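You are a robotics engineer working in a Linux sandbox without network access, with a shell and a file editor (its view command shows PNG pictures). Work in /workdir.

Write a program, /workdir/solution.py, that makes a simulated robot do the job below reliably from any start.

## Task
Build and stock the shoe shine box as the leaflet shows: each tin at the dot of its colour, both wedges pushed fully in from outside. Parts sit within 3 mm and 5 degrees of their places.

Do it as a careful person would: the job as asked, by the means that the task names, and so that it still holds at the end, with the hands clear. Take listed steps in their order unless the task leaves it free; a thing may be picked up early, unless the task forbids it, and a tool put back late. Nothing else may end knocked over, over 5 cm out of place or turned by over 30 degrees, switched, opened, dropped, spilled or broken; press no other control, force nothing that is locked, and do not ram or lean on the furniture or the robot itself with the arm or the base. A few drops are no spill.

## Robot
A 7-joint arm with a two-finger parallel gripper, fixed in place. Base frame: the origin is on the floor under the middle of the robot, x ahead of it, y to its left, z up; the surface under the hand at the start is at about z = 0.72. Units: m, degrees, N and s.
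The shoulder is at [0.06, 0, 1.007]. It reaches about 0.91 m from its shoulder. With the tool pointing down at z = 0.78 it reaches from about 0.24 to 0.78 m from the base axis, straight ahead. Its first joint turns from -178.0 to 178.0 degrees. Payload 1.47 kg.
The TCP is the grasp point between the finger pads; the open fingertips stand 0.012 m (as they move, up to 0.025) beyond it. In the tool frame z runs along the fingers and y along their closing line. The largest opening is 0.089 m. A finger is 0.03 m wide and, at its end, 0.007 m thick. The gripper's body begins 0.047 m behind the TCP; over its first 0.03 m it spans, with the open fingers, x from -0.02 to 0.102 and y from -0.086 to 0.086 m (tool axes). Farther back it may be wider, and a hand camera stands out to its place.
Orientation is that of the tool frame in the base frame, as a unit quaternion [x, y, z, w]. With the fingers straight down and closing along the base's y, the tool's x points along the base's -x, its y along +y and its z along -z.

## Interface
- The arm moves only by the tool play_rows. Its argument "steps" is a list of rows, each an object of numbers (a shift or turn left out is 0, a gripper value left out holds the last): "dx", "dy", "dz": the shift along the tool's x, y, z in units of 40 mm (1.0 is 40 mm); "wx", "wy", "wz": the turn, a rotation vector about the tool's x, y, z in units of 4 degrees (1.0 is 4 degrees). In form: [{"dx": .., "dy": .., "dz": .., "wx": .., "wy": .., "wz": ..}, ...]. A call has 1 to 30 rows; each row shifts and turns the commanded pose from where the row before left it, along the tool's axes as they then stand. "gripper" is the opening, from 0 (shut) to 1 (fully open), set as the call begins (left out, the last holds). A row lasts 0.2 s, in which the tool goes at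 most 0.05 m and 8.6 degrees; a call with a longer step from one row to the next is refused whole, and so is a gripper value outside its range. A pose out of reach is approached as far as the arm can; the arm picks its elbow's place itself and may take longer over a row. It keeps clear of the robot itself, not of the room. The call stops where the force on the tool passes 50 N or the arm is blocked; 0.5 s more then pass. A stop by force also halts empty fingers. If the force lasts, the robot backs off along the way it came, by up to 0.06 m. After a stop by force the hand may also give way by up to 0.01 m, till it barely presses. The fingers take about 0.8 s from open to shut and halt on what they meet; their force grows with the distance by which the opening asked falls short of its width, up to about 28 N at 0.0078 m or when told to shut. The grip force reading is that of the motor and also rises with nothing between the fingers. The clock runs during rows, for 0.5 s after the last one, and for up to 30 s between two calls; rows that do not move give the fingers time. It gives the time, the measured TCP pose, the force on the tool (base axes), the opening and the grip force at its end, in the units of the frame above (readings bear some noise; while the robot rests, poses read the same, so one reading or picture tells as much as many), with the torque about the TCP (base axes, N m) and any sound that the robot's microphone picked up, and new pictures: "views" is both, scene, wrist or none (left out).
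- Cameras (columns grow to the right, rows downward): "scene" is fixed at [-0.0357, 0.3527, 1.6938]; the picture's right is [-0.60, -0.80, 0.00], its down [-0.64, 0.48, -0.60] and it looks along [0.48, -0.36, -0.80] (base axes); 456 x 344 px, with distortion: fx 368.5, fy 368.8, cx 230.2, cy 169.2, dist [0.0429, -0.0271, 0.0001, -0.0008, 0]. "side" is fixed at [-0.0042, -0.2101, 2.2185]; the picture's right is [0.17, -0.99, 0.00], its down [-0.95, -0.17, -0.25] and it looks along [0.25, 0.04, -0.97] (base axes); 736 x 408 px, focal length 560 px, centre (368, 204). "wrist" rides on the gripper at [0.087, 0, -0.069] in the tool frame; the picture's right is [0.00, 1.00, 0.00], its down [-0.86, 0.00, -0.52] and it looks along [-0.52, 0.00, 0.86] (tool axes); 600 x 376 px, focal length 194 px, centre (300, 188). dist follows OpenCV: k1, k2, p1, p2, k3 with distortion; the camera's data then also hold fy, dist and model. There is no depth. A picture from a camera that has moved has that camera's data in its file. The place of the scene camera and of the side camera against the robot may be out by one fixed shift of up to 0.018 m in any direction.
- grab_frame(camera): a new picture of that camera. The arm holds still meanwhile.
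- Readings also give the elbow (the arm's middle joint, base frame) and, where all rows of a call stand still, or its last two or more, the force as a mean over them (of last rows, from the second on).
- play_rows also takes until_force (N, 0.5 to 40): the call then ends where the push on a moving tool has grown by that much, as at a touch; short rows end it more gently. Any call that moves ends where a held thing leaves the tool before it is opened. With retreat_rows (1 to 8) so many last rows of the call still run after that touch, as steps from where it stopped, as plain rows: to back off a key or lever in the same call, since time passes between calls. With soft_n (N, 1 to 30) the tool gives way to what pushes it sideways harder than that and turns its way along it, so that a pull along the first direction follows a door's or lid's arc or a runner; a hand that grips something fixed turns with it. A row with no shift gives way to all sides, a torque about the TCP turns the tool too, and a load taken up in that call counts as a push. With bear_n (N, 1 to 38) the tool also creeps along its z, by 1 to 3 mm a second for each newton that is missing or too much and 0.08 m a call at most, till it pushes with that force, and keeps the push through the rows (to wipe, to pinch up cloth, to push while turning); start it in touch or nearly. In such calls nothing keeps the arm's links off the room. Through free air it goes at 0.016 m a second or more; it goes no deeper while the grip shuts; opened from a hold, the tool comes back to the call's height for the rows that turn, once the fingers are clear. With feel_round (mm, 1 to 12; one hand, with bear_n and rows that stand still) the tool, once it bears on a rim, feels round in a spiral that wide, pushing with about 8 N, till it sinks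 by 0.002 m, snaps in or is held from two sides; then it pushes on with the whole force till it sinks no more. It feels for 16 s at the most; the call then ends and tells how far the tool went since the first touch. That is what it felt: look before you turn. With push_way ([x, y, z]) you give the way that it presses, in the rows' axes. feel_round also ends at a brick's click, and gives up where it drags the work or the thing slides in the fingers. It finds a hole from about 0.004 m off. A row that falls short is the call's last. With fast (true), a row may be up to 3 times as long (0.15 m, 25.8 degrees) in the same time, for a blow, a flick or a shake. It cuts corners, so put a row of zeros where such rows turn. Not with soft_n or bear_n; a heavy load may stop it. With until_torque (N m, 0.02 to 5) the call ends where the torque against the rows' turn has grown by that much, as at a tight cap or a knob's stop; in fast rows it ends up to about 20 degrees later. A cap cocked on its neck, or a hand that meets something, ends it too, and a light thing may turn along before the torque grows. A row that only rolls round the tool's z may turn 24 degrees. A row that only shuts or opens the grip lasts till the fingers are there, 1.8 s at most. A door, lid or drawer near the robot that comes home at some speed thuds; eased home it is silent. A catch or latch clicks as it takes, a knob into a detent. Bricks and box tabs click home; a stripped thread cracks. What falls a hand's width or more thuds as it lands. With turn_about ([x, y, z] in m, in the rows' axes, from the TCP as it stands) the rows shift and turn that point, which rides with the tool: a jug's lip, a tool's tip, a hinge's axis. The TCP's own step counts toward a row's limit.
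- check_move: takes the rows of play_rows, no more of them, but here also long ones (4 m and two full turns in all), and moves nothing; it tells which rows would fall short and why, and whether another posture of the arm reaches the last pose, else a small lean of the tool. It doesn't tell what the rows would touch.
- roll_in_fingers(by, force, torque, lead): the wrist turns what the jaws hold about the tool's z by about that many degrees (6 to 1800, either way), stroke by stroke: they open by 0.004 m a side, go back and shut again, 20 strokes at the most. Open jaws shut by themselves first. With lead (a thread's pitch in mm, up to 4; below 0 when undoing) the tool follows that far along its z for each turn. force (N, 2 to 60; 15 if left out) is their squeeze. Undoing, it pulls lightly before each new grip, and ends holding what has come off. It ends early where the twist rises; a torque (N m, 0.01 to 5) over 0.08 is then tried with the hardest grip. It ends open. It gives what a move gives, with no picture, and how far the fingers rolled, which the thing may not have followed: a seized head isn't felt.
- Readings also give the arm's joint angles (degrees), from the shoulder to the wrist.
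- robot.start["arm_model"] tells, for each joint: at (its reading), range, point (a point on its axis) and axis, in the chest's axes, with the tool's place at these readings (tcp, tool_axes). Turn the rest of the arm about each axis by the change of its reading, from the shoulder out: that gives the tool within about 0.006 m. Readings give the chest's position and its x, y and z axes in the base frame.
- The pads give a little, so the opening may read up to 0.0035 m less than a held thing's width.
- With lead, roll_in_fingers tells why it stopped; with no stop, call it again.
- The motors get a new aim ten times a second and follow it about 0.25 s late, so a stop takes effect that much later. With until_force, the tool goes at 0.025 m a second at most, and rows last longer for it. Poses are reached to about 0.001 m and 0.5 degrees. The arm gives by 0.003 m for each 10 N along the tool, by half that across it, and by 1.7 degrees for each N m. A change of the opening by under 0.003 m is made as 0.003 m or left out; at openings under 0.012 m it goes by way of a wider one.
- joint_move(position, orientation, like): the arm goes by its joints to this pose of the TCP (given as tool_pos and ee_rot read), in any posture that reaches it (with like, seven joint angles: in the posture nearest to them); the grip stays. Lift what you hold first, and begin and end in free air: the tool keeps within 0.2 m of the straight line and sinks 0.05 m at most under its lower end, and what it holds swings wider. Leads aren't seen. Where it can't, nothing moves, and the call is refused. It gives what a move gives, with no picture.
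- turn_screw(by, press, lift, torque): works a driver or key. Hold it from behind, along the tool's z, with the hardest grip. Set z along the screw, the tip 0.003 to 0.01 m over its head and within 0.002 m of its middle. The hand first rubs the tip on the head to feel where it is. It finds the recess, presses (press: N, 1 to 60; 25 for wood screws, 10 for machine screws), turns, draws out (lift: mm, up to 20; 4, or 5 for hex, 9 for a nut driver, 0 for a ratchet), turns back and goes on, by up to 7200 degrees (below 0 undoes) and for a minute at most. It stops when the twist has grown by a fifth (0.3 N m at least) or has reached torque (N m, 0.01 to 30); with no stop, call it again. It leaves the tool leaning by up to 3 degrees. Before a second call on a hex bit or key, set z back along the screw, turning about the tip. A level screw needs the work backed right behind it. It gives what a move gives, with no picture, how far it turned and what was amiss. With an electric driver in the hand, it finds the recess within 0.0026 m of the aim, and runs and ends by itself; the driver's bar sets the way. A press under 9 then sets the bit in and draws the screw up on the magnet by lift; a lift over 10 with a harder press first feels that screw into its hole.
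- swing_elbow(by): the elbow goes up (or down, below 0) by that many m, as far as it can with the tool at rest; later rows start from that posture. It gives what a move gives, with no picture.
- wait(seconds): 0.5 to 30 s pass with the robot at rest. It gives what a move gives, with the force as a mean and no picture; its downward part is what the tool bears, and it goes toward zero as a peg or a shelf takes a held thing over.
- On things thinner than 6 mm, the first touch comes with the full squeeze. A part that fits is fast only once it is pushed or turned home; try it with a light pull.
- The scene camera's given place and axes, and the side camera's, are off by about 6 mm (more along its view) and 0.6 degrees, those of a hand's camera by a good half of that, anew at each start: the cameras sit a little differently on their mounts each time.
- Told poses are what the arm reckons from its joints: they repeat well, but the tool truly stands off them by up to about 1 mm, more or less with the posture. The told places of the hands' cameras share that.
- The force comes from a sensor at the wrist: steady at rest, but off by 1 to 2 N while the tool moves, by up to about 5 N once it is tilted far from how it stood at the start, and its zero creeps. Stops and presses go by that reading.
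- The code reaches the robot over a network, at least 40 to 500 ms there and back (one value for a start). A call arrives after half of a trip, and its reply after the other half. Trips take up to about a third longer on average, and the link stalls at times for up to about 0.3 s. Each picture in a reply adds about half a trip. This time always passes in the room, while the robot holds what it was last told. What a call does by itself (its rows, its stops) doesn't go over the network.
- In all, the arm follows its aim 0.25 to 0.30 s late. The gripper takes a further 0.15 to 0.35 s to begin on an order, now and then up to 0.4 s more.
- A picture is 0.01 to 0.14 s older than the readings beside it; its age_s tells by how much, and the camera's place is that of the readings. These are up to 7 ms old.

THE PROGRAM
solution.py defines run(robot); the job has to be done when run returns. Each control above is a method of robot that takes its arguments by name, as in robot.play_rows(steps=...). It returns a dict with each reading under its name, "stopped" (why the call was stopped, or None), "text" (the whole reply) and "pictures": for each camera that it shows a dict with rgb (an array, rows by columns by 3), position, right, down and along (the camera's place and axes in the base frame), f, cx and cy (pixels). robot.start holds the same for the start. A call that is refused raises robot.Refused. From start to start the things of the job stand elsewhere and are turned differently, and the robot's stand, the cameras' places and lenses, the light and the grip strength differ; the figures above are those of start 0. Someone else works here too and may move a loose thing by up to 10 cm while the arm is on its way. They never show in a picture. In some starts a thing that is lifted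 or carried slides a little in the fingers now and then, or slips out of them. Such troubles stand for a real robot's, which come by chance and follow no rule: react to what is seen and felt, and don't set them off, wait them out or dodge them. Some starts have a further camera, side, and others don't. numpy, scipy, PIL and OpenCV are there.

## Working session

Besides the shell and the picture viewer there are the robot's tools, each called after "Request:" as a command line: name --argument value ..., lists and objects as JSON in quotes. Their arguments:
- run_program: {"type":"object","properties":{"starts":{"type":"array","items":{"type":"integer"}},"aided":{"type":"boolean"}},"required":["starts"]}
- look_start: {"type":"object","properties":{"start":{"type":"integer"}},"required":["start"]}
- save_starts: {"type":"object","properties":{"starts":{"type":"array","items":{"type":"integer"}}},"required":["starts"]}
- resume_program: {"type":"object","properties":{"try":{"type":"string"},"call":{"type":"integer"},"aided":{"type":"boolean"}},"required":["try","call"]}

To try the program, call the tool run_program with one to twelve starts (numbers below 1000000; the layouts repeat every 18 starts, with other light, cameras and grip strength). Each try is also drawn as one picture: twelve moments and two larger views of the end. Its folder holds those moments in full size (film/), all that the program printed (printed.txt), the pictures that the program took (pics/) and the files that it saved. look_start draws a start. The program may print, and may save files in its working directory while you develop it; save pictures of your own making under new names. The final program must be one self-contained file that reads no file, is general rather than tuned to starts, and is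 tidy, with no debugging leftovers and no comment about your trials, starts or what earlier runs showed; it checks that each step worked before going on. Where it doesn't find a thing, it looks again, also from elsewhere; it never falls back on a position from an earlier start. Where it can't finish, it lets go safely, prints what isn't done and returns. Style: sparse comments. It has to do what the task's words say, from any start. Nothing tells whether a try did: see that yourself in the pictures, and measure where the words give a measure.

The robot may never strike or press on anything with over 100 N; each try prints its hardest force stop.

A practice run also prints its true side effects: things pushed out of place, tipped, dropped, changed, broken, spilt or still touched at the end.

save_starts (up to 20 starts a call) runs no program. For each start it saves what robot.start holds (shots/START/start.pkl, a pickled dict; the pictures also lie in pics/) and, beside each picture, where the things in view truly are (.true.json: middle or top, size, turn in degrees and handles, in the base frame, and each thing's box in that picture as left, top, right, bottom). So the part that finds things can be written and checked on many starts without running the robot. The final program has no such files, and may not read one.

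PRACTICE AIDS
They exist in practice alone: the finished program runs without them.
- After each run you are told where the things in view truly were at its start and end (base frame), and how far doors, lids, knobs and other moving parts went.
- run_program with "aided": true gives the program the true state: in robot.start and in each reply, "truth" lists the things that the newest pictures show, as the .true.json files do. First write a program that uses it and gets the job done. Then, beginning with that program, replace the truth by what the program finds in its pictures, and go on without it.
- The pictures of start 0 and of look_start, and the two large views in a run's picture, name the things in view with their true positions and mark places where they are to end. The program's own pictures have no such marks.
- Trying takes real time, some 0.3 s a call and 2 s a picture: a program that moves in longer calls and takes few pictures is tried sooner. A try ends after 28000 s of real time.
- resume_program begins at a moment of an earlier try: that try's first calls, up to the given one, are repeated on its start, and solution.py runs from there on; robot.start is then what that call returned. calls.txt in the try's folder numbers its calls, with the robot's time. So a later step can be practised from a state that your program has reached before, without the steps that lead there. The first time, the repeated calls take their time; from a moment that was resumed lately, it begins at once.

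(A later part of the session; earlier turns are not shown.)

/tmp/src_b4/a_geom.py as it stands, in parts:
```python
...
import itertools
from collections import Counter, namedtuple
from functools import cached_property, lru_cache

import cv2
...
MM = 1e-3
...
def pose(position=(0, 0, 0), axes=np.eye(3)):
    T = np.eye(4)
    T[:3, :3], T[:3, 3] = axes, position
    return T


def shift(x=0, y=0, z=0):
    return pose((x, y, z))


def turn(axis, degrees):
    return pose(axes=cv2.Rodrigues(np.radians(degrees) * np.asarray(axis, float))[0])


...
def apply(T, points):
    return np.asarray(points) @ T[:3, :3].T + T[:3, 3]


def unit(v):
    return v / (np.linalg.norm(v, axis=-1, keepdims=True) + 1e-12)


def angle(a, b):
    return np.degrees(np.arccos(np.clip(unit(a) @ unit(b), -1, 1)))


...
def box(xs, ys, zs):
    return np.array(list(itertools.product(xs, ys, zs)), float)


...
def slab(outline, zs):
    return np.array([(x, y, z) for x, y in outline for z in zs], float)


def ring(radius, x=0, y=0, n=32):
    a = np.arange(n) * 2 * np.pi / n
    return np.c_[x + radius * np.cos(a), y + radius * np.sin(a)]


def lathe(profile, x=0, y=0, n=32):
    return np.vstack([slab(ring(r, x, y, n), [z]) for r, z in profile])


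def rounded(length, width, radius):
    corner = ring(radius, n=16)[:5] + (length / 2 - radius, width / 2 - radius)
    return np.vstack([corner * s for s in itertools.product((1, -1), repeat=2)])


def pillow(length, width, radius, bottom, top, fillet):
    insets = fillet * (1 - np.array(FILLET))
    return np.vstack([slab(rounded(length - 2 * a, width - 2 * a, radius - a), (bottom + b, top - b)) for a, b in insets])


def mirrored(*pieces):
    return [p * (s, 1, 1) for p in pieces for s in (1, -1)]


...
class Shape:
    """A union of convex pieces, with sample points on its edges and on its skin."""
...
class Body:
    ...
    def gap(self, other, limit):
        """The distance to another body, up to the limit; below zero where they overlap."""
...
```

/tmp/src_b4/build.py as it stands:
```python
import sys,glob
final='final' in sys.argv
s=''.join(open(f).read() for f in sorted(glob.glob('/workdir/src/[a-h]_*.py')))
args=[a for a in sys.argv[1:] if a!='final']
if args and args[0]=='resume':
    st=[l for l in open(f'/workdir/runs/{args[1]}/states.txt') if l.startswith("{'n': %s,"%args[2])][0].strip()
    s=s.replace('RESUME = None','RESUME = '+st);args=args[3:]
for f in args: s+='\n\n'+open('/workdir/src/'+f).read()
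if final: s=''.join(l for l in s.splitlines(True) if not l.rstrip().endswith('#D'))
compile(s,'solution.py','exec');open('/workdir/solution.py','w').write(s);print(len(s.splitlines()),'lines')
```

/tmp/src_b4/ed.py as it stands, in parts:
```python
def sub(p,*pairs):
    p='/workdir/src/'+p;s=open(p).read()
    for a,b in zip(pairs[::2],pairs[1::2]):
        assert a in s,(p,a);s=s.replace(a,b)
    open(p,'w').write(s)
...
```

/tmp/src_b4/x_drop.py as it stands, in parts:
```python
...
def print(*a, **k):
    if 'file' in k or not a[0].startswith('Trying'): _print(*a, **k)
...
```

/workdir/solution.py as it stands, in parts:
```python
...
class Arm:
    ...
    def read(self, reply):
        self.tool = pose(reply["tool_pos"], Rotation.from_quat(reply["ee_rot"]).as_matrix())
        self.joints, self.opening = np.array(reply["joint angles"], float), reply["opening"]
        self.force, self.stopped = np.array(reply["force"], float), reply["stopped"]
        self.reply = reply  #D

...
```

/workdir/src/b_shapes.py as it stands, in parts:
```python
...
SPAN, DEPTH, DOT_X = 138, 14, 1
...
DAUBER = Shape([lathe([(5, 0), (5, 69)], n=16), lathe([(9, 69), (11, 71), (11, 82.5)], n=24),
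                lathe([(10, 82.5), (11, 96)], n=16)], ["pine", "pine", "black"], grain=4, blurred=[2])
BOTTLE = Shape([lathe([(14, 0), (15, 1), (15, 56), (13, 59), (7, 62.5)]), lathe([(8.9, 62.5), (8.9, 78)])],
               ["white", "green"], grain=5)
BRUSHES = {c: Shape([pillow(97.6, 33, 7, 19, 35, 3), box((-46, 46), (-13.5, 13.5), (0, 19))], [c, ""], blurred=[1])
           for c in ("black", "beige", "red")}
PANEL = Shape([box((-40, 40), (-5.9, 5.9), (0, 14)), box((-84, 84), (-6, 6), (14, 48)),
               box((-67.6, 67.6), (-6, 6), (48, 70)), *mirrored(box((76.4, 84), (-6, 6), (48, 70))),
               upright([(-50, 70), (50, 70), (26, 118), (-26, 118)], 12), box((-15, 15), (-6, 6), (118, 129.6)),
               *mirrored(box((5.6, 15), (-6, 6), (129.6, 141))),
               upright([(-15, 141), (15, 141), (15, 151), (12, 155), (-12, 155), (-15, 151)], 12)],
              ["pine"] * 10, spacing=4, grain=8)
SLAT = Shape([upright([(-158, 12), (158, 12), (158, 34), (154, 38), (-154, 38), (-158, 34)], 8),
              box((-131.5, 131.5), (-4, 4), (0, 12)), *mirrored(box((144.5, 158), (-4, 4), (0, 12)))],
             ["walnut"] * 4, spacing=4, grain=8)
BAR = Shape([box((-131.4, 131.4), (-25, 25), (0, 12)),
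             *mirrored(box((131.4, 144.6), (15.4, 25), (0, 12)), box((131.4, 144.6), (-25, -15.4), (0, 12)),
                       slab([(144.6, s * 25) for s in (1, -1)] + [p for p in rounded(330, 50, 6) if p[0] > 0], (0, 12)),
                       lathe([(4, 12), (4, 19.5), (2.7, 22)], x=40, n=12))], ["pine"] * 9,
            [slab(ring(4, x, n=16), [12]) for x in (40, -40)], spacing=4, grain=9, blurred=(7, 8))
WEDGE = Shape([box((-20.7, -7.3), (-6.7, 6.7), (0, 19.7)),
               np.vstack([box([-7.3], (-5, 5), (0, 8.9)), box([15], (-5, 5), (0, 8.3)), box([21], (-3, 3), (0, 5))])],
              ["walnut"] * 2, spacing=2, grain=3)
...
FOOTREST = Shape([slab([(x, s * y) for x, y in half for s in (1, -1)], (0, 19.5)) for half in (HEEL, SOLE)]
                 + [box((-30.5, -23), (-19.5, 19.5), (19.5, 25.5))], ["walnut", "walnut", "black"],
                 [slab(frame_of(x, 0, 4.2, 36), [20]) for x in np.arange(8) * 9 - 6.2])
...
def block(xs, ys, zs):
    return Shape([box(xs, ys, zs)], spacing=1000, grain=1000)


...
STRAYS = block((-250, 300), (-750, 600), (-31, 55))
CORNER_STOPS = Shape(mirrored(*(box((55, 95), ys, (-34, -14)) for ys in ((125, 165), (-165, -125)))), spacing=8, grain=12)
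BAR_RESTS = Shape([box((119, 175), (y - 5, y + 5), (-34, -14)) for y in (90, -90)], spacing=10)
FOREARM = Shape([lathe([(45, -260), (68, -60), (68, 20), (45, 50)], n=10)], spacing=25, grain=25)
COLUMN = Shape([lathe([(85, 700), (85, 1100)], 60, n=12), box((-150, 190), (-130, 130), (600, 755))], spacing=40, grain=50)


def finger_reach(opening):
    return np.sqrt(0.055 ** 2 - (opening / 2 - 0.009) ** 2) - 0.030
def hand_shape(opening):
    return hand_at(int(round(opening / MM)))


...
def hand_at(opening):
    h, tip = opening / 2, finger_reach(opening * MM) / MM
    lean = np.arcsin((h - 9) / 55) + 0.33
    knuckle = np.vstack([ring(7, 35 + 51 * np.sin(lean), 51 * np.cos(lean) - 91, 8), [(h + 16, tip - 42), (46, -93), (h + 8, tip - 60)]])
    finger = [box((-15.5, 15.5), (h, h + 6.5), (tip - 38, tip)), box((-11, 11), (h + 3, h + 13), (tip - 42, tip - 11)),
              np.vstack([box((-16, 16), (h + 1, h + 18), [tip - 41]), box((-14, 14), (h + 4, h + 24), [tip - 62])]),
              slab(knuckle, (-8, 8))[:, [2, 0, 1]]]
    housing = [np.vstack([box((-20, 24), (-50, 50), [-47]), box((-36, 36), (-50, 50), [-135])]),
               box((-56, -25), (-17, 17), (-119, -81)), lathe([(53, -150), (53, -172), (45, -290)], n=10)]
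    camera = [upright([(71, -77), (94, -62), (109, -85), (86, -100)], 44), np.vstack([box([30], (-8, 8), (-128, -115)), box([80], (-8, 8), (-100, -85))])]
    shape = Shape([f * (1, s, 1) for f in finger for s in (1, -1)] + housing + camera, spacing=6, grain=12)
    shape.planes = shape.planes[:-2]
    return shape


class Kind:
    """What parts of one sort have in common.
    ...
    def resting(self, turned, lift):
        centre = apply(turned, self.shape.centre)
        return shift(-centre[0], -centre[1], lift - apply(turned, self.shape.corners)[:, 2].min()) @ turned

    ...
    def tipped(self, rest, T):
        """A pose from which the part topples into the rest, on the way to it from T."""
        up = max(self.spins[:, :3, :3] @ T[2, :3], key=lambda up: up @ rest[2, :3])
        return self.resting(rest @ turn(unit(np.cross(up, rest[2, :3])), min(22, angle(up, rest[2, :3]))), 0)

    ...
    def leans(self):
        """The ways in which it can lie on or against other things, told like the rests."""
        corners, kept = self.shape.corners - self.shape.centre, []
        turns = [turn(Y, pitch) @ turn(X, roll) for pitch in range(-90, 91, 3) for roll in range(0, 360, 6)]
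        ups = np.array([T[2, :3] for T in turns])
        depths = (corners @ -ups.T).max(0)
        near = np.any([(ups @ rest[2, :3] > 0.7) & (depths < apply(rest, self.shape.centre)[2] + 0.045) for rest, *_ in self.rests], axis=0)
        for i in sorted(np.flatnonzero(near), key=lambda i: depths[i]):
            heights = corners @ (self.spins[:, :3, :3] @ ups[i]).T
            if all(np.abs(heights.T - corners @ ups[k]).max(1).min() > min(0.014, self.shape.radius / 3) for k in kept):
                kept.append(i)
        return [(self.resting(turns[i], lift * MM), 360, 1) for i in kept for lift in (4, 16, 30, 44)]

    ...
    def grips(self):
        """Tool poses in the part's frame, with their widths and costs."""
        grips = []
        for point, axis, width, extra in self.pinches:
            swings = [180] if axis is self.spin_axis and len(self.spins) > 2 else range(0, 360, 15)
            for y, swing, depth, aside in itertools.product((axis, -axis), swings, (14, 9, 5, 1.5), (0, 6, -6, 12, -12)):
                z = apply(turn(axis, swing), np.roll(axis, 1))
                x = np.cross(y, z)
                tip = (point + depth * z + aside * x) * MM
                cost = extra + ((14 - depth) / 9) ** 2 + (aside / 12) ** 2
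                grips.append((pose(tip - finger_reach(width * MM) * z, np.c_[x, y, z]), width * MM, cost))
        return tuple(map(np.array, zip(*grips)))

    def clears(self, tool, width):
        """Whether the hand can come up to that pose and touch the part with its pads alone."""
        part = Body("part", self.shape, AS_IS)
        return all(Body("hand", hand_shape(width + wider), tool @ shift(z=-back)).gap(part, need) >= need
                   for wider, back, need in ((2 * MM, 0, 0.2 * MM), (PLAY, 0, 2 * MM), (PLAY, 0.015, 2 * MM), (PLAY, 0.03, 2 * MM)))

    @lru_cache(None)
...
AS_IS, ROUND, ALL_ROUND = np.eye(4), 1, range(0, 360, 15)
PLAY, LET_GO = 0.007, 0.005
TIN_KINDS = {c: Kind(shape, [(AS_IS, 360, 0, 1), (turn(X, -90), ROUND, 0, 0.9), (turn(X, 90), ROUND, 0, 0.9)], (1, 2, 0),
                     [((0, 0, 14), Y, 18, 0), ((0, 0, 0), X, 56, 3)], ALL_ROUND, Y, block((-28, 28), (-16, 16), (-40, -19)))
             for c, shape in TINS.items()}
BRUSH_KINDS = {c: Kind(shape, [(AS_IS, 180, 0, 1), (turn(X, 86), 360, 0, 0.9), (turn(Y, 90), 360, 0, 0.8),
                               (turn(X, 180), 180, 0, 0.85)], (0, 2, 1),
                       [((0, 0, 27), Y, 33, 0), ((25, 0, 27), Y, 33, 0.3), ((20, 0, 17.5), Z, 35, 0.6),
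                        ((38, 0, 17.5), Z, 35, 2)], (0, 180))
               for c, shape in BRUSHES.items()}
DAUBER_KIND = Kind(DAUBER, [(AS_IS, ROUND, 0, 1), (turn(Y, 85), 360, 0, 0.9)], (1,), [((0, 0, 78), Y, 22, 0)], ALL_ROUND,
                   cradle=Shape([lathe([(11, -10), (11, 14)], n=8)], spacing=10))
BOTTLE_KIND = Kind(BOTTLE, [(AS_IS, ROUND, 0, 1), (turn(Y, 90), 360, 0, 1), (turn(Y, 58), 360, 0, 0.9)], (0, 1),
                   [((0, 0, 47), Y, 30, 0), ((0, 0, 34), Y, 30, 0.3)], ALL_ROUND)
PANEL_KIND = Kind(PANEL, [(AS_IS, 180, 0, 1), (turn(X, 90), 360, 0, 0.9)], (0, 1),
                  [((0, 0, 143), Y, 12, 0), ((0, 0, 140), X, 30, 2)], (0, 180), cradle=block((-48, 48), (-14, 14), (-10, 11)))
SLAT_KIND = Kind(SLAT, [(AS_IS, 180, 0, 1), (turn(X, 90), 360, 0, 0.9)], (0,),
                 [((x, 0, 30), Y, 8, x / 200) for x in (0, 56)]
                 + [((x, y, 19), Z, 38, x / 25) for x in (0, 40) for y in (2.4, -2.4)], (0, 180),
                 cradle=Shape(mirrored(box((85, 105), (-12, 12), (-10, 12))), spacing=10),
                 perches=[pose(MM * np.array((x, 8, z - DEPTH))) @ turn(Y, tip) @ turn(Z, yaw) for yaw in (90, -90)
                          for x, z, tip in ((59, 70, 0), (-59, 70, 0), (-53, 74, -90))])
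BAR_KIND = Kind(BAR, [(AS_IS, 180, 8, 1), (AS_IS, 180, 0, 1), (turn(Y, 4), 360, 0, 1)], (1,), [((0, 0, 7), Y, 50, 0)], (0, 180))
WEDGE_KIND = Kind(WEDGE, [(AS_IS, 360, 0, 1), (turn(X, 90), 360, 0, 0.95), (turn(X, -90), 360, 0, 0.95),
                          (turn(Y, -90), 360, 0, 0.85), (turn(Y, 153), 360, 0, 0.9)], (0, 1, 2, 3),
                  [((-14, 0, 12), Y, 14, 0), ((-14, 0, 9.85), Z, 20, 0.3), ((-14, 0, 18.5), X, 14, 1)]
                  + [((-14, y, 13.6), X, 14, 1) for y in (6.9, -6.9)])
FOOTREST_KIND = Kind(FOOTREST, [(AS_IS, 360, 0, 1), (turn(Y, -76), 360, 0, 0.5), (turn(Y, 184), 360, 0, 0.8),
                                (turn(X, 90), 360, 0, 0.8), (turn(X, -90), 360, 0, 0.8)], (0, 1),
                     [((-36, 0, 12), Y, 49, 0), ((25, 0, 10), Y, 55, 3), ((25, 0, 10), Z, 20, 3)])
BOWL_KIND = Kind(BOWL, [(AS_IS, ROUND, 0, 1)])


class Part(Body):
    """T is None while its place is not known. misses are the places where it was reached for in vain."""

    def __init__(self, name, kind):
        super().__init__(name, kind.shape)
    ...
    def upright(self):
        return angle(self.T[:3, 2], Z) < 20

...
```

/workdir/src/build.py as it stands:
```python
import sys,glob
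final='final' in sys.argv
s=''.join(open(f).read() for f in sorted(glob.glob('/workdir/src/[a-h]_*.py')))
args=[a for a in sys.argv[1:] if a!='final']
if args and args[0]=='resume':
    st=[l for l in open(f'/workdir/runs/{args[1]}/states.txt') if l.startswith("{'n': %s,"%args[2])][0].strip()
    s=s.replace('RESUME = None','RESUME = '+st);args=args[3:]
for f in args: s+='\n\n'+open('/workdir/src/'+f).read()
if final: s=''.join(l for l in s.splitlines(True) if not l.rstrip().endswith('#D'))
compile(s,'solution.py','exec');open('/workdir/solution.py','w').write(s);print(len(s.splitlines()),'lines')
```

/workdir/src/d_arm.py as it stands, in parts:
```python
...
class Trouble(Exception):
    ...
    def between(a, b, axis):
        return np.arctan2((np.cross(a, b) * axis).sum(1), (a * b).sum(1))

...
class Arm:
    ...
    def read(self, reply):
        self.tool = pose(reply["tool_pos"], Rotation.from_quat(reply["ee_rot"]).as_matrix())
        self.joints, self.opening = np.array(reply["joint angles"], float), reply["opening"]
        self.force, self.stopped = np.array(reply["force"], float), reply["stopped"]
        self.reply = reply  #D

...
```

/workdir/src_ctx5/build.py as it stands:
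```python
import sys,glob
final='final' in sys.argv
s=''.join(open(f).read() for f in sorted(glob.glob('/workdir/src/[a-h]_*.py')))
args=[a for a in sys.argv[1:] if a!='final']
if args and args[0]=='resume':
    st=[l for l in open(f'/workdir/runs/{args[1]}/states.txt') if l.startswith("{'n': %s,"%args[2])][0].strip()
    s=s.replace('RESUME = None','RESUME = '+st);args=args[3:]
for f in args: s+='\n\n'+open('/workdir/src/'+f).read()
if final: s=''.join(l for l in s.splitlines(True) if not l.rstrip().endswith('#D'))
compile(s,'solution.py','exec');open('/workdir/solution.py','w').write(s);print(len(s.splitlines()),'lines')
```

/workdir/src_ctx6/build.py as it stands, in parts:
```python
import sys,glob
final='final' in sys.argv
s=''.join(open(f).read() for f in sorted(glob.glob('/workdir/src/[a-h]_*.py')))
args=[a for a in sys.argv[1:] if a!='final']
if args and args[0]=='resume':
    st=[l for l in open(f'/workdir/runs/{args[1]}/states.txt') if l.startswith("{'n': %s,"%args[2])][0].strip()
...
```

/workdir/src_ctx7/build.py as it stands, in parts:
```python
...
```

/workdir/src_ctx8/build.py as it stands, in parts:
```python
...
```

View /workdir/v/m.png

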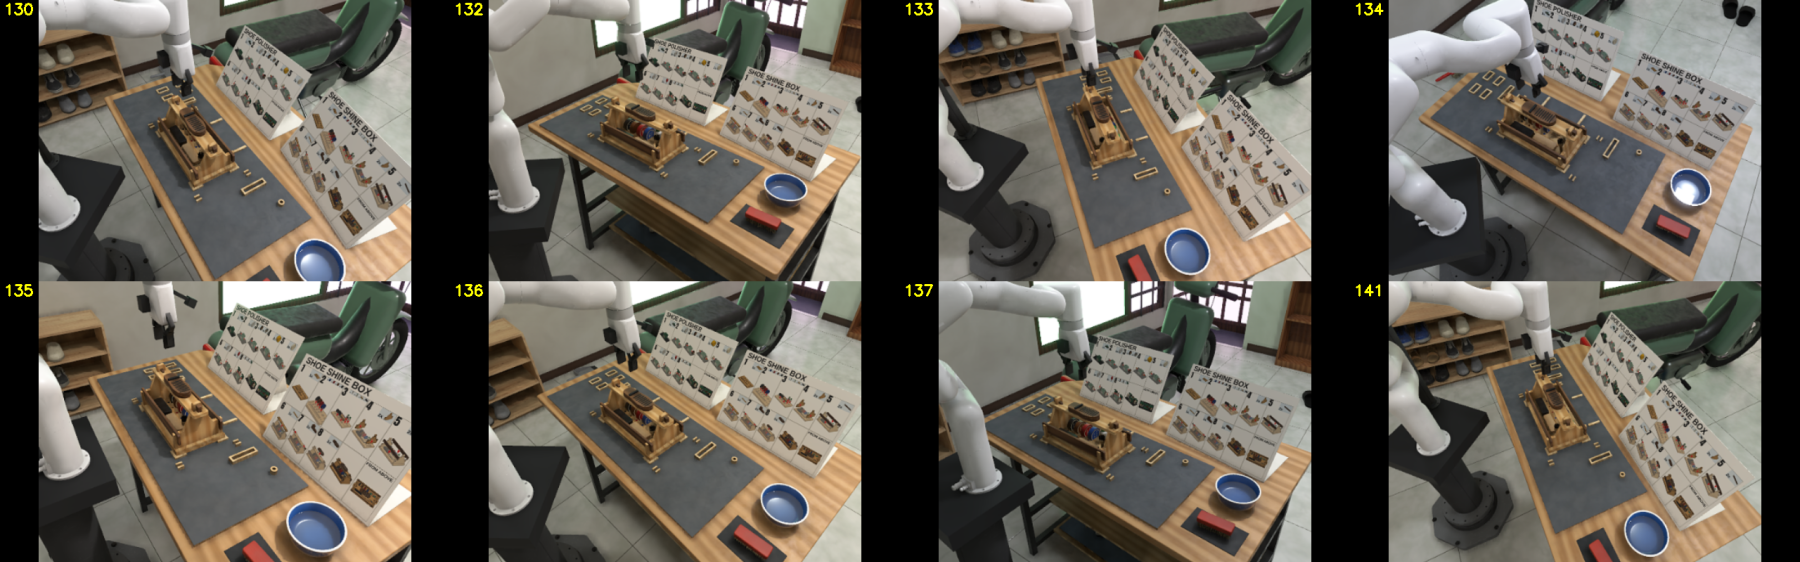

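```bash
cd /workdir && cp -r src src_ctx9 && python src/build.py final && (python -m pyflakes --version; python -m black --version; python -m pycodestyle --version) 2>&1 | head; awk 'length>120' solution.py | wc -l; awk 'length>130' solution.py | wc -l; python - <<'E'
import ast,re,collections
s=open('/workdir/solution.py').read();t=ast.parse(s)
names=collections.Counter(re.findall(r'[A-Za-z_]\w*',s))
defs=set()
for n in ast.walk(t):
    if isinstance(n,(ast.FunctionDef,ast.ClassDef)): defs.add(n.name)
    if isinstance(n,ast.Name) and isinstance(n.ctx,ast.Store): defs.add(n.id)
    if isinstance(n,ast.Attribute) and isinstance(n.ctx,ast.Store): defs.add(n.attr)
    if isinstance(n,ast.alias): defs.add(n.asname or n.name)
    if isinstance(n,ast.arg): defs.add(n.arg)
print([d for d in defs if names[d]<2])
loads={n.attr for n in ast.walk(t) if isinstance(n,ast.Attribute) and isinstance(n.ctx,ast.Load)}
print('attr never read',{n.attr for n in ast.walk(t) if isinstance(n,ast.Attribute) and isinstance(n.ctx,ast.Store)}-loads)
for f in ast.walk(t):
    if isinstance(f,ast.FunctionDef):
        st={n.id for n in ast.walk(f) if isinstance(n,ast.Name) and isinstance(n.ctx,ast.Store)}|{a.arg for a in f.args.args}
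        ld={n.id for n in ast.walk(f) if isinstance(n,ast.Name) and isinstance(n.ctx,ast.Load)}
        u=st-ld-{'_','self'}
        if u:print(f.name,u)
E
grep -n "#" solution.py | cut -c1-170
```

```text
1809 lines
python3.13: No module named pyflakes
python3.13: No module named black
python3.13: No module named pycodestyle
50
18
[]
attr never read {'force'}
18:# ---------------------------------------------------------------- poses and shapes
211:# ---------------------------------------------------------------- the kit
270:# These are placed from the middle of the plate's top.
430:# ---------------------------------------------------------------- seeing
564:# Hues and the span of brightness, as logarithms against the plate's pine.
573:    r = np.where(linear[..., 0] > 0.94, np.maximum(r, g + red), r)  # overexposed
716:# ---------------------------------------------------------------- the arm
958:# ---------------------------------------------------------------- finding things
1230:# ---------------------------------------------------------------- planning grips
1232:# The tool's pose is given in the part's frame after the spin. The fingers may shut by slack more than the width.
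1234:# With no stop, the part goes to its seat.
1458:# ---------------------------------------------------------------- the job
1525:        starts = [(part.T @ shift(x), x and 0.06) for x in (0, -0.0045, 0.0045)]  # a fit may settle between ribs or tufts
1580:        self.gauge(view, doubt - 0.5 * (self.held.kind is PANEL_KIND))  # a panel's edges are easily taken for the plate's
1776:            self.nudge(step[0], 0.0008)  # pushing in the second wedge eases the first
1798:        self.complete(self.steps[-2])  # the footrest may have shaken the wedges
```

```bash
cd /workdir && for f in src/[a-h]_*.py; do awk -v f=$f 'length>120 && $0 !~ /#D$/ {print f":"NR": "length}' $f; done | awk -F: '{c[$1]++} END{for(k in c)print k,c[k]}'; cat src/ed.py; grep -n "does not go in" -B45 runs/022_start130/log.txt | cut -c1-150 | head -80
```

```text
src/a_geom.py 1
src/e_move.py 4
src/c_see.py 7
src/g_grasp.py 10
src/b_shapes.py 12
src/h_job.py 6
src/f_scene.py 10
def sub(p,*pairs):
    p='/workdir/src/'+p;s=open(p).read()
    for a,b in zip(pairs[::2],pairs[1::2]):
        assert a in s,(p,a);s=s.replace(a,b)
    open(p,'w').write(s)
def between(p,a,b,new):
    p='/workdir/src/'+p;s=open(p).read();i=s.index(a);j=s.index(b,i) if b else len(s);open(p,'w').write(s[:i]+new+s[j:])
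143-  peck [-0.59  0.61 19.46] 
144-  peck [ 0.01 -0.79 19.76] 
145-  peck [ 0.51  0.91 20.26] 
146-  peck [-1.29 -0.49 19.76] 
147-  peck [ 1.01 -0.49 19.86] 
148-  peck [ 0.21  1.01 19.96] 
149-  peck [-0.29 -0.99 19.66] 
150-  recentre (1.1 -0.4 -0.3 -0.2 -0.2 0.0)
151-  peck [ 1.51  0.21 20.46] 
152-  recentre (-1.1 0.3 -0.3 0.2 0.2 0.2)
153-  peck [-1.39  0.71 19.76] 
154-  peck [ 0.81 -1.19 19.86] 
155-  peck [ 1.11  2.51 21.26] 
156-  peck [-1.99 -1.29 20.66] 
157-  peck [ 2.31  0.81 20.86] 
158-  peck [-0.19  1.71 20.76] 
159-  peck [-0.39 -1.59 20.36] 
160-  peck [ 2.51  2.31 21.96] 
161-  peck [-1.59  0.41 19.96] 
162-  peck [ 1.61 -0.99 20.86] 
163-  gauge [0.41 0.34 0.41 0.43 0.47 0.38 0.33] (-0.0 -0.2 0.1 0.0 1.7 -0.1) 
164-  anchor 0.82 (-0.2 0.4 -0.1 -0.0 0.0 -0.1)
165-  peck [ 0.2   0.72 20.68] 
166-  recentre (1.1 -0.1 0.5 -0.0 -0.2 -0.2)
167-  peck [ 0.4   0.32 20.18] 
168-  peck [-0.8   0.12 20.18] 
169-  peck [-0.   -0.48 20.28] 
170-  recentre (-1.1 0.1 0.2 -0.0 0.2 -0.2)
171-  peck [ 0.7   1.52 20.88] 
172-  peck [-0.9   0.62 20.08] 
173-  peck [ 1.1  -0.18 20.48] 
174-  peck [ 0.3   1.02 20.48] 
175-  peck [-0.6  -0.78 20.18] 
176-  peck [ 1.8   0.82 20.98] 
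177-  peck [-1.    0.72 20.28] 
178-  peck [ 0.5  -0.78 20.18] 
179-  peck [ 1.1   1.92 21.08] 
180-  peck [-2.   -0.88 21.38] 
181-  peck [ 1.7   0.12 20.68] 
182-  recentre (-0.2 0.2 1.2 0.1 -0.0 -0.0)
183-  peck [-0.6   2.12 20.48] 
184-  peck [-0.5  -1.18 20.78] 
185-  peck [ 2.3   2.92 22.18] 
186-  peck [-2.3   0.52 20.88] 
187-  peck [ 1.3  -0.68 20.48] 
188:TROUBLE the end panel does not go in 922.7 483 None [0.2 0.3 0. ]
```

```bash
cd /workdir && sed -n 128,143p runs/022_start130/log.txt | cut -c1-150; echo ...; sed -n 188,215p runs/022_start130/log.txt | cut -c1-150; cat src/t11.py | head -40
```

```text
  review bottle 1 0.96 (0.7 -0.3 -0.1 -0.2 0.2 0.0) 0.98 (0.5 -0.6 -0.4 -0.5 0.3 0.2)
  review bottle 1 0.82 (0.6 -0.4 0.0 0.1 -0.0 0.0) 0.83 (0.9 0.2 -0.3 0.8 -0.3 -0.1)
  review dauber 1 0.57 (0.2 -0.1 -0.1 -0.0 -0.0 0.0) 0.58 (0.3 -0.2 3.5 -0.5 0.5 0.1)
  review dauber 3 0.57 (0.1 -0.2 -0.1 -0.1 -0.0 0.0) 0.58 (-0.0 -0.5 -0.1 -0.4 0.1 0.2)
state 348 740.7
plan end panel [0, 1] 2.11 effort 0 2
take end panel grip (-0.0 0.0 153.9 180.0 -0.0 0.0) tilt 0 t 740.7
  confirm 0.73 (-0.6 -0.2 -0.1 -0.1 0.2 0.0) [0.73 0.66 0.74]
  confirm 0.79 (0.1 0.2 -0.0 0.1 -0.0 -0.1) [0.79 0.63 0.8 ]
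  gauge [0.3  0.28 0.32 0.38 0.34] (0.0 -0.1 0.0 -0.0 0.0 -0.0) 
  anchor 0.81 (0.2 -0.4 0.1 -0.0 -0.0 0.1)
  gauge [0.37 0.31 0.31 0.34 0.27] (-0.1 0.2 0.1 0.0 -0.0 0.0) 
  anchor 0.81 (0.2 -0.3 -0.1 -0.0 0.0 -0.0)
  peck [-0.09  0.01 19.86] 
  peck [ 0.41  0.31 19.86] 
  peck [-0.59  0.61 19.46] 
...
TROUBLE the end panel does not go in 922.7 483 None [0.2 0.3 0. ]
  gauge [0.43 0.39 0.41 0.43 0.46 0.4  0.24] (-0.1 0.1 0.0 0.0 0.0 0.0) 
  put down (0.5 1.0 20.2 0.2 -0.1 -0.0)
  lies 0.73 (0.8 0.3 0.1 -0.1 -1.4 -0.1)
state 493 939.4
state 493 939.4
plan end panel [0, 1] 2.12 effort 0 2
take end panel grip (-0.0 0.0 153.9 0.0 180.0 0.0) tilt 1 t 939.4
  confirm 0.79 (0.0 -0.1 -0.0 0.0 0.2 0.1) [0.79 0.72 0.79]
  confirm 0.78 (-0.4 0.0 -0.1 0.1 0.8 -0.1) [0.78 0.51 0.78]
  gauge [0.49 0.38 0.38 0.46 0.38] (-0.0 -0.0 -0.0 0.0 -0.0 -0.0) 
  anchor 0.83 (0.4 -0.1 0.0 -0.0 0.0 0.1)
  gauge [0.42 0.32 0.31 0.43 0.31] (-0.0 0.1 -0.0 0.0 0.0 0.0) 
  anchor 0.82 (-0.1 0.1 -0.0 -0.0 -0.0 0.1)
  peck [-0.25  0.06 -0.02]  push [-0.55  0.46 -0.02]
  review end panel 1 0.68 (-1.3 -0.2 -0.1 0.1 0.4 -0.1) 0.73 (-1.7 -0.7 -1.5 -0.1 0.3 0.2)
state 514 973.6
plan end panel [0, 1] 2.09 effort 0 2
take end panel grip (-0.0 0.0 153.9 0.0 180.0 0.0) tilt 0 t 973.6
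  confirm 0.77 (-1.2 0.5 -0.1 0.2 0.2 -0.2) [0.77 0.75 0.77]
  confirm 0.74 (0.3 0.0 -0.0 0.0 -0.2 -0.1) [0.74 0.73 0.75]
  gauge [0.35 0.22 0.22 0.28 0.19] (-0.0 0.0 -0.1 0.0 0.0 -0.0) 
  anchor 0.85 (-0.3 0.0 0.0 0.0 0.0 -0.0)
  gauge [0.37 0.23 0.21 0.29 0.21] (-0.0 0.0 0.0 0.0 -0.0 -0.0) 
  anchor 0.89 (-0.5 -0.2 0.0 0.0 0.0 -0.0)
  peck [-0.14 -0.    0.13]  push [-0.04 -0.3   0.03]
  review end panel 1 0.67 (1.1 -0.0 -0.1 -0.1 -0.4 -0.0) 0.71 (1.6 -0.6 -1.1 -0.3 -0.5 -0.2)
state 536 1011.1
# overlays of dumped gauge/seated cases: t11.py run name [tag]
exec(open('/workdir/src/dev.py').read())
SH={'top bar':BAR,'slat':SLAT,'end panel':PANEL,'footrest':FOOTREST,'bowl':BOWL,'bottle':BOTTLE,'dauber':DAUBER,'wedge':WEDGE,'base plate':PLATE}
SH.update({c+' tin':s for c,s in TINS.items()});SH.update({c+' brush':s for c,s in BRUSHES.items()})
def cases(run):
    d='/workdir/runs/'+run;f=open(d+'/dump.pkl','rb');pics={}
    for p in sorted(glob.glob(d+'/pics/*wrist.json')):pics[p[:-5]+'.png']=np.array(json.load(open(p))['position'])
    while True:
        try:tag,name,T,told,op,mount,pine,others=pickle.load(f)
        except EOFError:return
        p=min(pics,key=lambda k:np.linalg.norm(pics[k]-told[:3,3]));View.mount,View.pine=mount,pine
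        v=loadview(p,op);v.told=told;v.hand.T=told@inv(CAMERA)
        yield tag,Body(name,SH[name],T),v,[Body(n,SH[n],t) for n,t in others]
if __name__=='__main__':
    ims=[]
    for run in sys.argv[1].split(','):
        for tag,b,v,o in cases(run):
            if b.name==sys.argv[2] and (len(sys.argv)<4 or tag==sys.argv[3]):
                im=draw(v,[b],others=o,size=(420,380),pad=25,gamma=.55);cv2.putText(im,run[-2:]+' '+tag+' '+v.path[-13:-10],(3,14),0,.5,(0,255,255),1);ims.append(im)
    sheet(ims,3)
```

```bash
cd /workdir && python - <<'E'
exec(open('/workdir/src/ed.py').read())
sub('a_geom.py',
'''    return np.vstack([slab(rounded(length - 2 * a, width - 2 * a, radius - a), (bottom + b, top - b)) for a, b in insets])''',
'''    return np.vstack([slab(rounded(length - 2 * a, width - 2 * a, radius - a), (bottom + b, top - b))
                      for a, b in insets])''',
'''from collections import Counter, namedtuple
''','''from collections import Counter, namedtuple
from contextlib import suppress
''')
sub('b_shapes.py',
'''BRUSHES = {c: Shape([pillow(97.6, 33, 7, 19, 35, 3), box((-46, 46), (-13.5, 13.5), (0, 19))], [c, ""], blurred=[1])
           for c in ("black", "beige", "red")}''',
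'''BRUSHES = {c: Shape([pillow(97.6, 33, 7, 19, 35, 3), box((-46, 46), (-13.5, 13.5), (0, 19))], [c, ""], blurred=[1])
           for c in ("black", "beige", "red")}''',
'''CORNER_STOPS = Shape(mirrored(*(box((55, 95), ys, (-34, -14)) for ys in ((125, 165), (-165, -125)))), spacing=8, grain=12)''',
'''CORNER_STOPS = Shape(mirrored(*(box((55, 95), ys, (-34, -14)) for ys in ((125, 165), (-165, -125)))),
                     spacing=8, grain=12)''',
'''FOREARM = Shape([lathe([(45, -260), (68, -60), (68, 20), (45, 50)], n=10)], spacing=25, grain=25)
COLUMN = Shape([lathe([(85, 700), (85, 1100)], 60, n=12), box((-150, 190), (-130, 130), (600, 755))], spacing=40, grain=50)
''',
'''
FOREARM = Shape([lathe([(45, -260), (68, -60), (68, 20), (45, 50)], n=10)], spacing=25, grain=25)
COLUMN = Shape([lathe([(85, 700), (85, 1100)], 60, n=12), box((-150, 190), (-130, 130), (600, 755))],
               spacing=40, grain=50)
''',
'''    knuckle = np.vstack([ring(7, 35 + 51 * np.sin(lean), 51 * np.cos(lean) - 91, 8), [(h + 16, tip - 42), (46, -93), (h + 8, tip - 60)]])''',
'''    knuckle = np.vstack([ring(7, 35 + 51 * np.sin(lean), 51 * np.cos(lean) - 91, 8),
                         [(h + 16, tip - 42), (46, -93), (h + 8, tip - 60)]])''',
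'''    camera = [upright([(71, -77), (94, -62), (109, -85), (86, -100)], 44), np.vstack([box([30], (-8, 8), (-128, -115)), box([80], (-8, 8), (-100, -85))])]''',
'''    camera = [upright([(71, -77), (94, -62), (109, -85), (86, -100)], 44),
              np.vstack([box([30], (-8, 8), (-128, -115)), box([80], (-8, 8), (-100, -85))])]''',
'''    shape.planes = shape.planes[:-2]
''','''    shape.planes = shape.planes[:-len(camera)]  # or the camera would block its own view
''',
'''        return self.resting(rest @ turn(unit(np.cross(up, rest[2, :3])), min(22, angle(up, rest[2, :3]))), 0)''',
'''        return self.resting(rest @ turn(unit(np.cross(up, rest[2, :3])), min(22, angle(up, rest[2, :3]))), 0)''',
'''        near = np.any([(ups @ rest[2, :3] > 0.7) & (depths < apply(rest, self.shape.centre)[2] + 0.045) for rest, *_ in self.rests], axis=0)
''',
'''        near = np.any([(ups @ rest[2, :3] > 0.7) & (depths < apply(rest, self.shape.centre)[2] + 0.045)
                       for rest, *_ in self.rests], axis=0)
        spacing = min(0.014, self.shape.radius / 3)
''',
'''            if all(np.abs(heights.T - corners @ ups[k]).max(1).min() > min(0.014, self.shape.radius / 3) for k in kept):''',
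'''            if all(np.abs(heights.T - corners @ ups[k]).max(1).min() > spacing for k in kept):''',
'''            for y, swing, depth, aside in itertools.product((axis, -axis), swings, (14, 9, 5, 1.5), (0, 6, -6, 12, -12)):''',
'''            choices = itertools.product((axis, -axis), swings, (14, 9, 5, 1.5), (0, 6, -6, 12, -12))
            for y, swing, depth, aside in choices:''',
'''        part = Body("part", self.shape, AS_IS)
        return all(Body("hand", hand_shape(width + wider), tool @ shift(z=-back)).gap(part, need) >= need
                   for wider, back, need in ((2 * MM, 0, 0.2 * MM), (PLAY, 0, 2 * MM), (PLAY, 0.015, 2 * MM), (PLAY, 0.03, 2 * MM)))''',
'''        part = Body("part", self.shape, AS_IS)
        stages = [(2 * MM, 0, 0.2 * MM)] + [(PLAY, back, 2 * MM) for back in (0, 0.015, 0.03)]
        return all(Body("hand", hand_shape(width + wider), tool @ shift(z=-back)).gap(part, need) >= need
                   for wider, back, need in stages)''',
'''TIN_KINDS = {c: Kind(shape, [(AS_IS, 360, 0, 1), (turn(X, -90), ROUND, 0, 0.9), (turn(X, 90), ROUND, 0, 0.9)], (1, 2, 0),
                     [((0, 0, 14), Y, 18, 0), ((0, 0, 0), X, 56, 3)], ALL_ROUND, Y, block((-28, 28), (-16, 16), (-40, -19)))
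''',
'''TIN_KINDS = {c: Kind(shape, [(AS_IS, 360, 0, 1), (turn(X, -90), ROUND, 0, 0.9), (turn(X, 90), ROUND, 0, 0.9)],
                     steady=(1, 2, 0), pinches=[((0, 0, 14), Y, 18, 0), ((0, 0, 0), X, 56, 3)],
                     spins=ALL_ROUND, spin_axis=Y, cradle=block((-28, 28), (-16, 16), (-40, -19)))
''')
between('b_shapes.py','BRUSH_KINDS = ','BOWL_KIND','''BRUSH_KINDS = {c: Kind(shape, [(AS_IS, 180, 0, 1), (turn(X, 86), 360, 0, 0.9), (turn(Y, 90), 360, 0, 0.8),
                               (turn(X, 180), 180, 0, 0.85)],
                       steady=(0, 2, 1), spins=(0, 180),
                       pinches=[((0, 0, 27), Y, 33, 0), ((25, 0, 27), Y, 33, 0.3), ((20, 0, 17.5), Z, 35, 0.6),
                                ((38, 0, 17.5), Z, 35, 2)])
               for c, shape in BRUSHES.items()}
DAUBER_KIND = Kind(DAUBER, [(AS_IS, ROUND, 0, 1), (turn(Y, 85), 360, 0, 0.9)],
                   steady=(1,), pinches=[((0, 0, 78), Y, 22, 0)], spins=ALL_ROUND,
                   cradle=Shape([lathe([(11, -10), (11, 14)], n=8)], spacing=10))
BOTTLE_KIND = Kind(BOTTLE, [(AS_IS, ROUND, 0, 1), (turn(Y, 90), 360, 0, 1), (turn(Y, 58), 360, 0, 0.9)],
                   steady=(0, 1), pinches=[((0, 0, 47), Y, 30, 0), ((0, 0, 34), Y, 30, 0.3)], spins=ALL_ROUND)
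PANEL_KIND = Kind(PANEL, [(AS_IS, 180, 0, 1), (turn(X, 90), 360, 0, 0.9)],
                  steady=(0, 1), pinches=[((0, 0, 143), Y, 12, 0), ((0, 0, 140), X, 30, 2)], spins=(0, 180),
                  cradle=block((-48, 48), (-14, 14), (-10, 11)))
SLAT_KIND = Kind(SLAT, [(AS_IS, 180, 0, 1), (turn(X, 90), 360, 0, 0.9)],
                 steady=(0,), spins=(0, 180),
                 pinches=[((x, 0, 30), Y, 8, x / 200) for x in (0, 56)]
                 + [((x, y, 19), Z, 38, x / 25) for x in (0, 40) for y in (2.4, -2.4)],
                 cradle=Shape(mirrored(box((85, 105), (-12, 12), (-10, 12))), spacing=10),
                 perches=[pose(MM * np.array((x, 8, z - DEPTH))) @ turn(Y, tip) @ turn(Z, yaw) for yaw in (90, -90)
                          for x, z, tip in ((59, 70, 0), (-59, 70, 0), (-53, 74, -90))])
BAR_KIND = Kind(BAR, [(AS_IS, 180, 8, 1), (AS_IS, 180, 0, 1), (turn(Y, 4), 360, 0, 1)],
                steady=(1,), pinches=[((0, 0, 7), Y, 50, 0)], spins=(0, 180))
WEDGE_KIND = Kind(WEDGE, [(AS_IS, 360, 0, 1), (turn(X, 90), 360, 0, 0.95), (turn(X, -90), 360, 0, 0.95),
                          (turn(Y, -90), 360, 0, 0.85), (turn(Y, 153), 360, 0, 0.9)],
                  steady=(0, 1, 2, 3),
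                  pinches=[((-14, 0, 12), Y, 14, 0), ((-14, 0, 9.85), Z, 20, 0.3), ((-14, 0, 18.5), X, 14, 1)]
                  + [((-14, y, 13.6), X, 14, 1) for y in (6.9, -6.9)])
FOOTREST_KIND = Kind(FOOTREST, [(AS_IS, 360, 0, 1), (turn(Y, -76), 360, 0, 0.5), (turn(Y, 184), 360, 0, 0.8),
                                (turn(X, 90), 360, 0, 0.8), (turn(X, -90), 360, 0, 0.8)],
                     steady=(0, 1), pinches=[((-36, 0, 12), Y, 49, 0), ((25, 0, 10), Y, 55, 3), ((25, 0, 10), Z, 20, 3)])
''')
sub('d_arm.py','''        self.force, self.stopped = np.array(reply["force"], float), reply["stopped"]
        self.reply = reply  #D''','''        self.stopped = reply["stopped"]
        self.reply, self.force = reply, np.array(reply["force"], float)  #D''')
E
for f in src/[a-h]_*.py; do awk -v f=$f 'length>120 && $0 !~ /#D$/ {print f":"NR": "$0}' $f; done
```

```text
src/b_shapes.py:212:                      steady=(0, 1), pinches=[((-36, 0, 12), Y, 49, 0), ((25, 0, 10), Y, 55, 3), ((25, 0, 10), Z, 20, 3)])
src/c_see.py:83:         k, row = (weight * np.minimum(contrast, 0.3) ** 0.5 * np.exp(-(steps[1:-1] / reach) ** 2)).argmax(1), np.arange(len(pixels))
src/c_see.py:116:         return 0.4 * x[-1] * rim + np.concatenate([((view.project(apply(T, shape.edge[index])) - pixels) * normals).sum(1)
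src/c_see.py:160:     hue = colour_at(apply(T, MM * box((-112, -106, -100, 100, 106), range(-110, 111, 8), [-22])), views) * np.float32((1.665, 1, 0.4025))
src/c_see.py:170:             found[colour] += list(likeness(view.colours(apply(T, shape.skin[index[shape.colour[index] == colour]])), colour))
src/c_see.py:176:     """How well the pictures show a brush's bristles, which have no colour given, to be rough along it and its back to be smooth."""
src/c_see.py:227:         layer = {"colour": np.float16(np.maximum(np.exp(colour / total[..., None]) - 0.012, 0)), "": np.full(total.shape, 128, np.uint8)}
src/c_see.py:264:         rim = np.flatnonzero(rim & (np.abs(shape.tangent @ rest[2, :3]) < 0.65) & ~shape.hides(eye, shape.edge, -0.2 * MM))
src/e_move.py:43:         """Whether the way through these postures keeps off things, and off refused postures, as far as its two ends allow."""
src/e_move.py:46:             way += list(np.linspace(a, b, int(np.radians(np.abs(b - a)) @ (0.6, 0.5, 0.3, 0.4, 0.2, 0.3, 0.15) / 0.025) + 2))
src/e_move.py:101:         choices = itertools.product((0, 20, -20, 45, -45, 75, -75, 110, -110, 180), (0, 12, -12, 24, 36, 48), (0, 0.05, 0.1))
src/e_move.py:103:         tools = np.array([pose(target) @ turn(np.cross(out, Z), lean) @ turn(Z, yaw + aside) @ DOWN @ pose(-sight - back * Z)
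src/f_scene.py:64:         """How well a loose part can lie so: borne by other things, and inside none but a hole or a cradle of its kind."""
src/f_scene.py:81:             touching = points[np.any([b.shape.distance(apply(inv(b.T), points)) < 0.007 for b in near] + [0 * in_hole], axis=0)]
src/f_scene.py:111:         """The best guess. A part that seems to stand nearly upright is taken to do so, unless the pictures clearly say otherwise."""
src/f_scene.py:124:             return lambda _: [twist(size * MM * np.repeat((1, 1.5 / part.shape.radius), 3) * rng.normal(size=6)) for _ in range(count)]
src/f_scene.py:126:         region, rng = [(middle - reach, middle + reach) for middle in apply(inv(self.frame), place)[:2]], np.random.default_rng(0)
src/f_scene.py:132:             found = self.vary(part, found, 4, views, lambda _: [turn(X, a) for a in (90, 180, 270)] + [turn(Y, 180), turn(Z, 180)])
src/f_scene.py:171:             T, merit = fit(PLATE, first.T @ seen, views, (8, 8, 8, 0.3, 0.3, 3, 5, 5, 6, 0.4, 0.4, 0.4), reaches=(12, 8, 5, 3))
src/f_scene.py:193:             T, _ = fit(PLATE, shift(z=-lower) @ T, views, (5, 5, 0.01, 0.1, 0.1, 2, 4, 4, 4, 0.4, 0.4, 0.4), reaches=(4, 2.5, 2, 2))
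src/f_scene.py:222:             if part.T is not None and (part.merit < self.SURE or (part.kind in BRUSH_KINDS.values() and not part.upright)):
src/f_scene.py:235:         return max(itertools.permutations(TINS), key=lambda order: sum(np.log(likeness(s, c) + 1e-6) for s, c in zip(seen, order)))
src/g_grasp.py:16:     """Tool poses in reach, square to the part or not, in which the pads get hold of it, with their widths; firmest first."""
src/g_grasp.py:22:         for aside, depth in itertools.product(np.linspace(-1, 1, 21) * (part.shape.radius + 0.008), (0.004, 0.007, 0.012, 0.02)):
src/g_grasp.py:34:                     cost = (skew / 15) ** 2 + (lean / 45) ** 2 + min(2, (aside / 0.03) ** 2) + abs(aside) / 0.05 - np.log(min(area, 250 * MM ** 2))
src/g_grasp.py:55:         fair = (self.tools[..., 2, 2] < 0.05) & (lowest > Body("", part.shape, T).bottom - 0.008) & (housing > TABLE_HEIGHT + 0.01)
src/g_grasp.py:57:         strain = np.maximum(0, 1 - np.minimum(joints - JOINT_LIMITS[:, 0], JOINT_LIMITS[:, 1] - joints)[:, [1, 3, 5, 6]] / 20)
src/g_grasp.py:59:         cost = ((lean / 34) ** 2 + (np.maximum(0, lean - 55) / 10) ** 2 + (level[fair] / 0.25) ** 2 + (strain ** 2).sum(1)
src/g_grasp.py:79:             limit = narrowed(limit, *(Body("hand", hand_shape(width + self.play), T) for T in ends + [(tool + ends[0]) / 2]))
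src/g_grasp.py:98:         return Move(Grip(self.best(grip)[1], tools[grip], widths[grip], 0.004), None if goal.run else goal.T, goal.best(grip)[1])
src/g_grasp.py:210:         """A move by whatever hold the pads can get: into the open, and as near to a steady rest as the hand can turn the part."""
src/g_grasp.py:221:         choices = [sorted(self.stops(part, [(rest, 360, 1)]), key=lambda T: -self.openness(part, apply(T, part.shape.corners)).min())
src/h_job.py:72:         starts = [(part.T @ shift(x), x and 0.06) for x in (0, -0.0045, 0.0045)]  # a fit may settle between ribs or tufts
src/h_job.py:75:         if merit < (0.08 if part.misses_at(T) else 0.17) or all(apart(T, start, part.shape.centre)[0] > 0.004 for start, _ in starts):
src/h_job.py:133:         self.gauge(view, doubt - 0.5 * (self.held.kind is PANEL_KIND))  # a panel's edges are easily taken for the plate's
src/h_job.py:232:         homes = [seat.T @ shift(WEDGE.bounds[0, 0] - 0.0155, 0, 0.005 + finger_reach(0)) @ turn(Z, yaw) @ DOWN for yaw in (0, 180)]
src/h_job.py:258:             views += self.look_at(apply(seat.T, seat.part.shape.centre), 0.2, heading(self.frame[:3, 0]) + np.array([-60, 60]))
src/h_job.py:285:         part = min(loose, key=lambda p: np.inf if p.T is None else np.linalg.norm(p.centre - seat.T[:3, 3]) + (not p.upright))
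```

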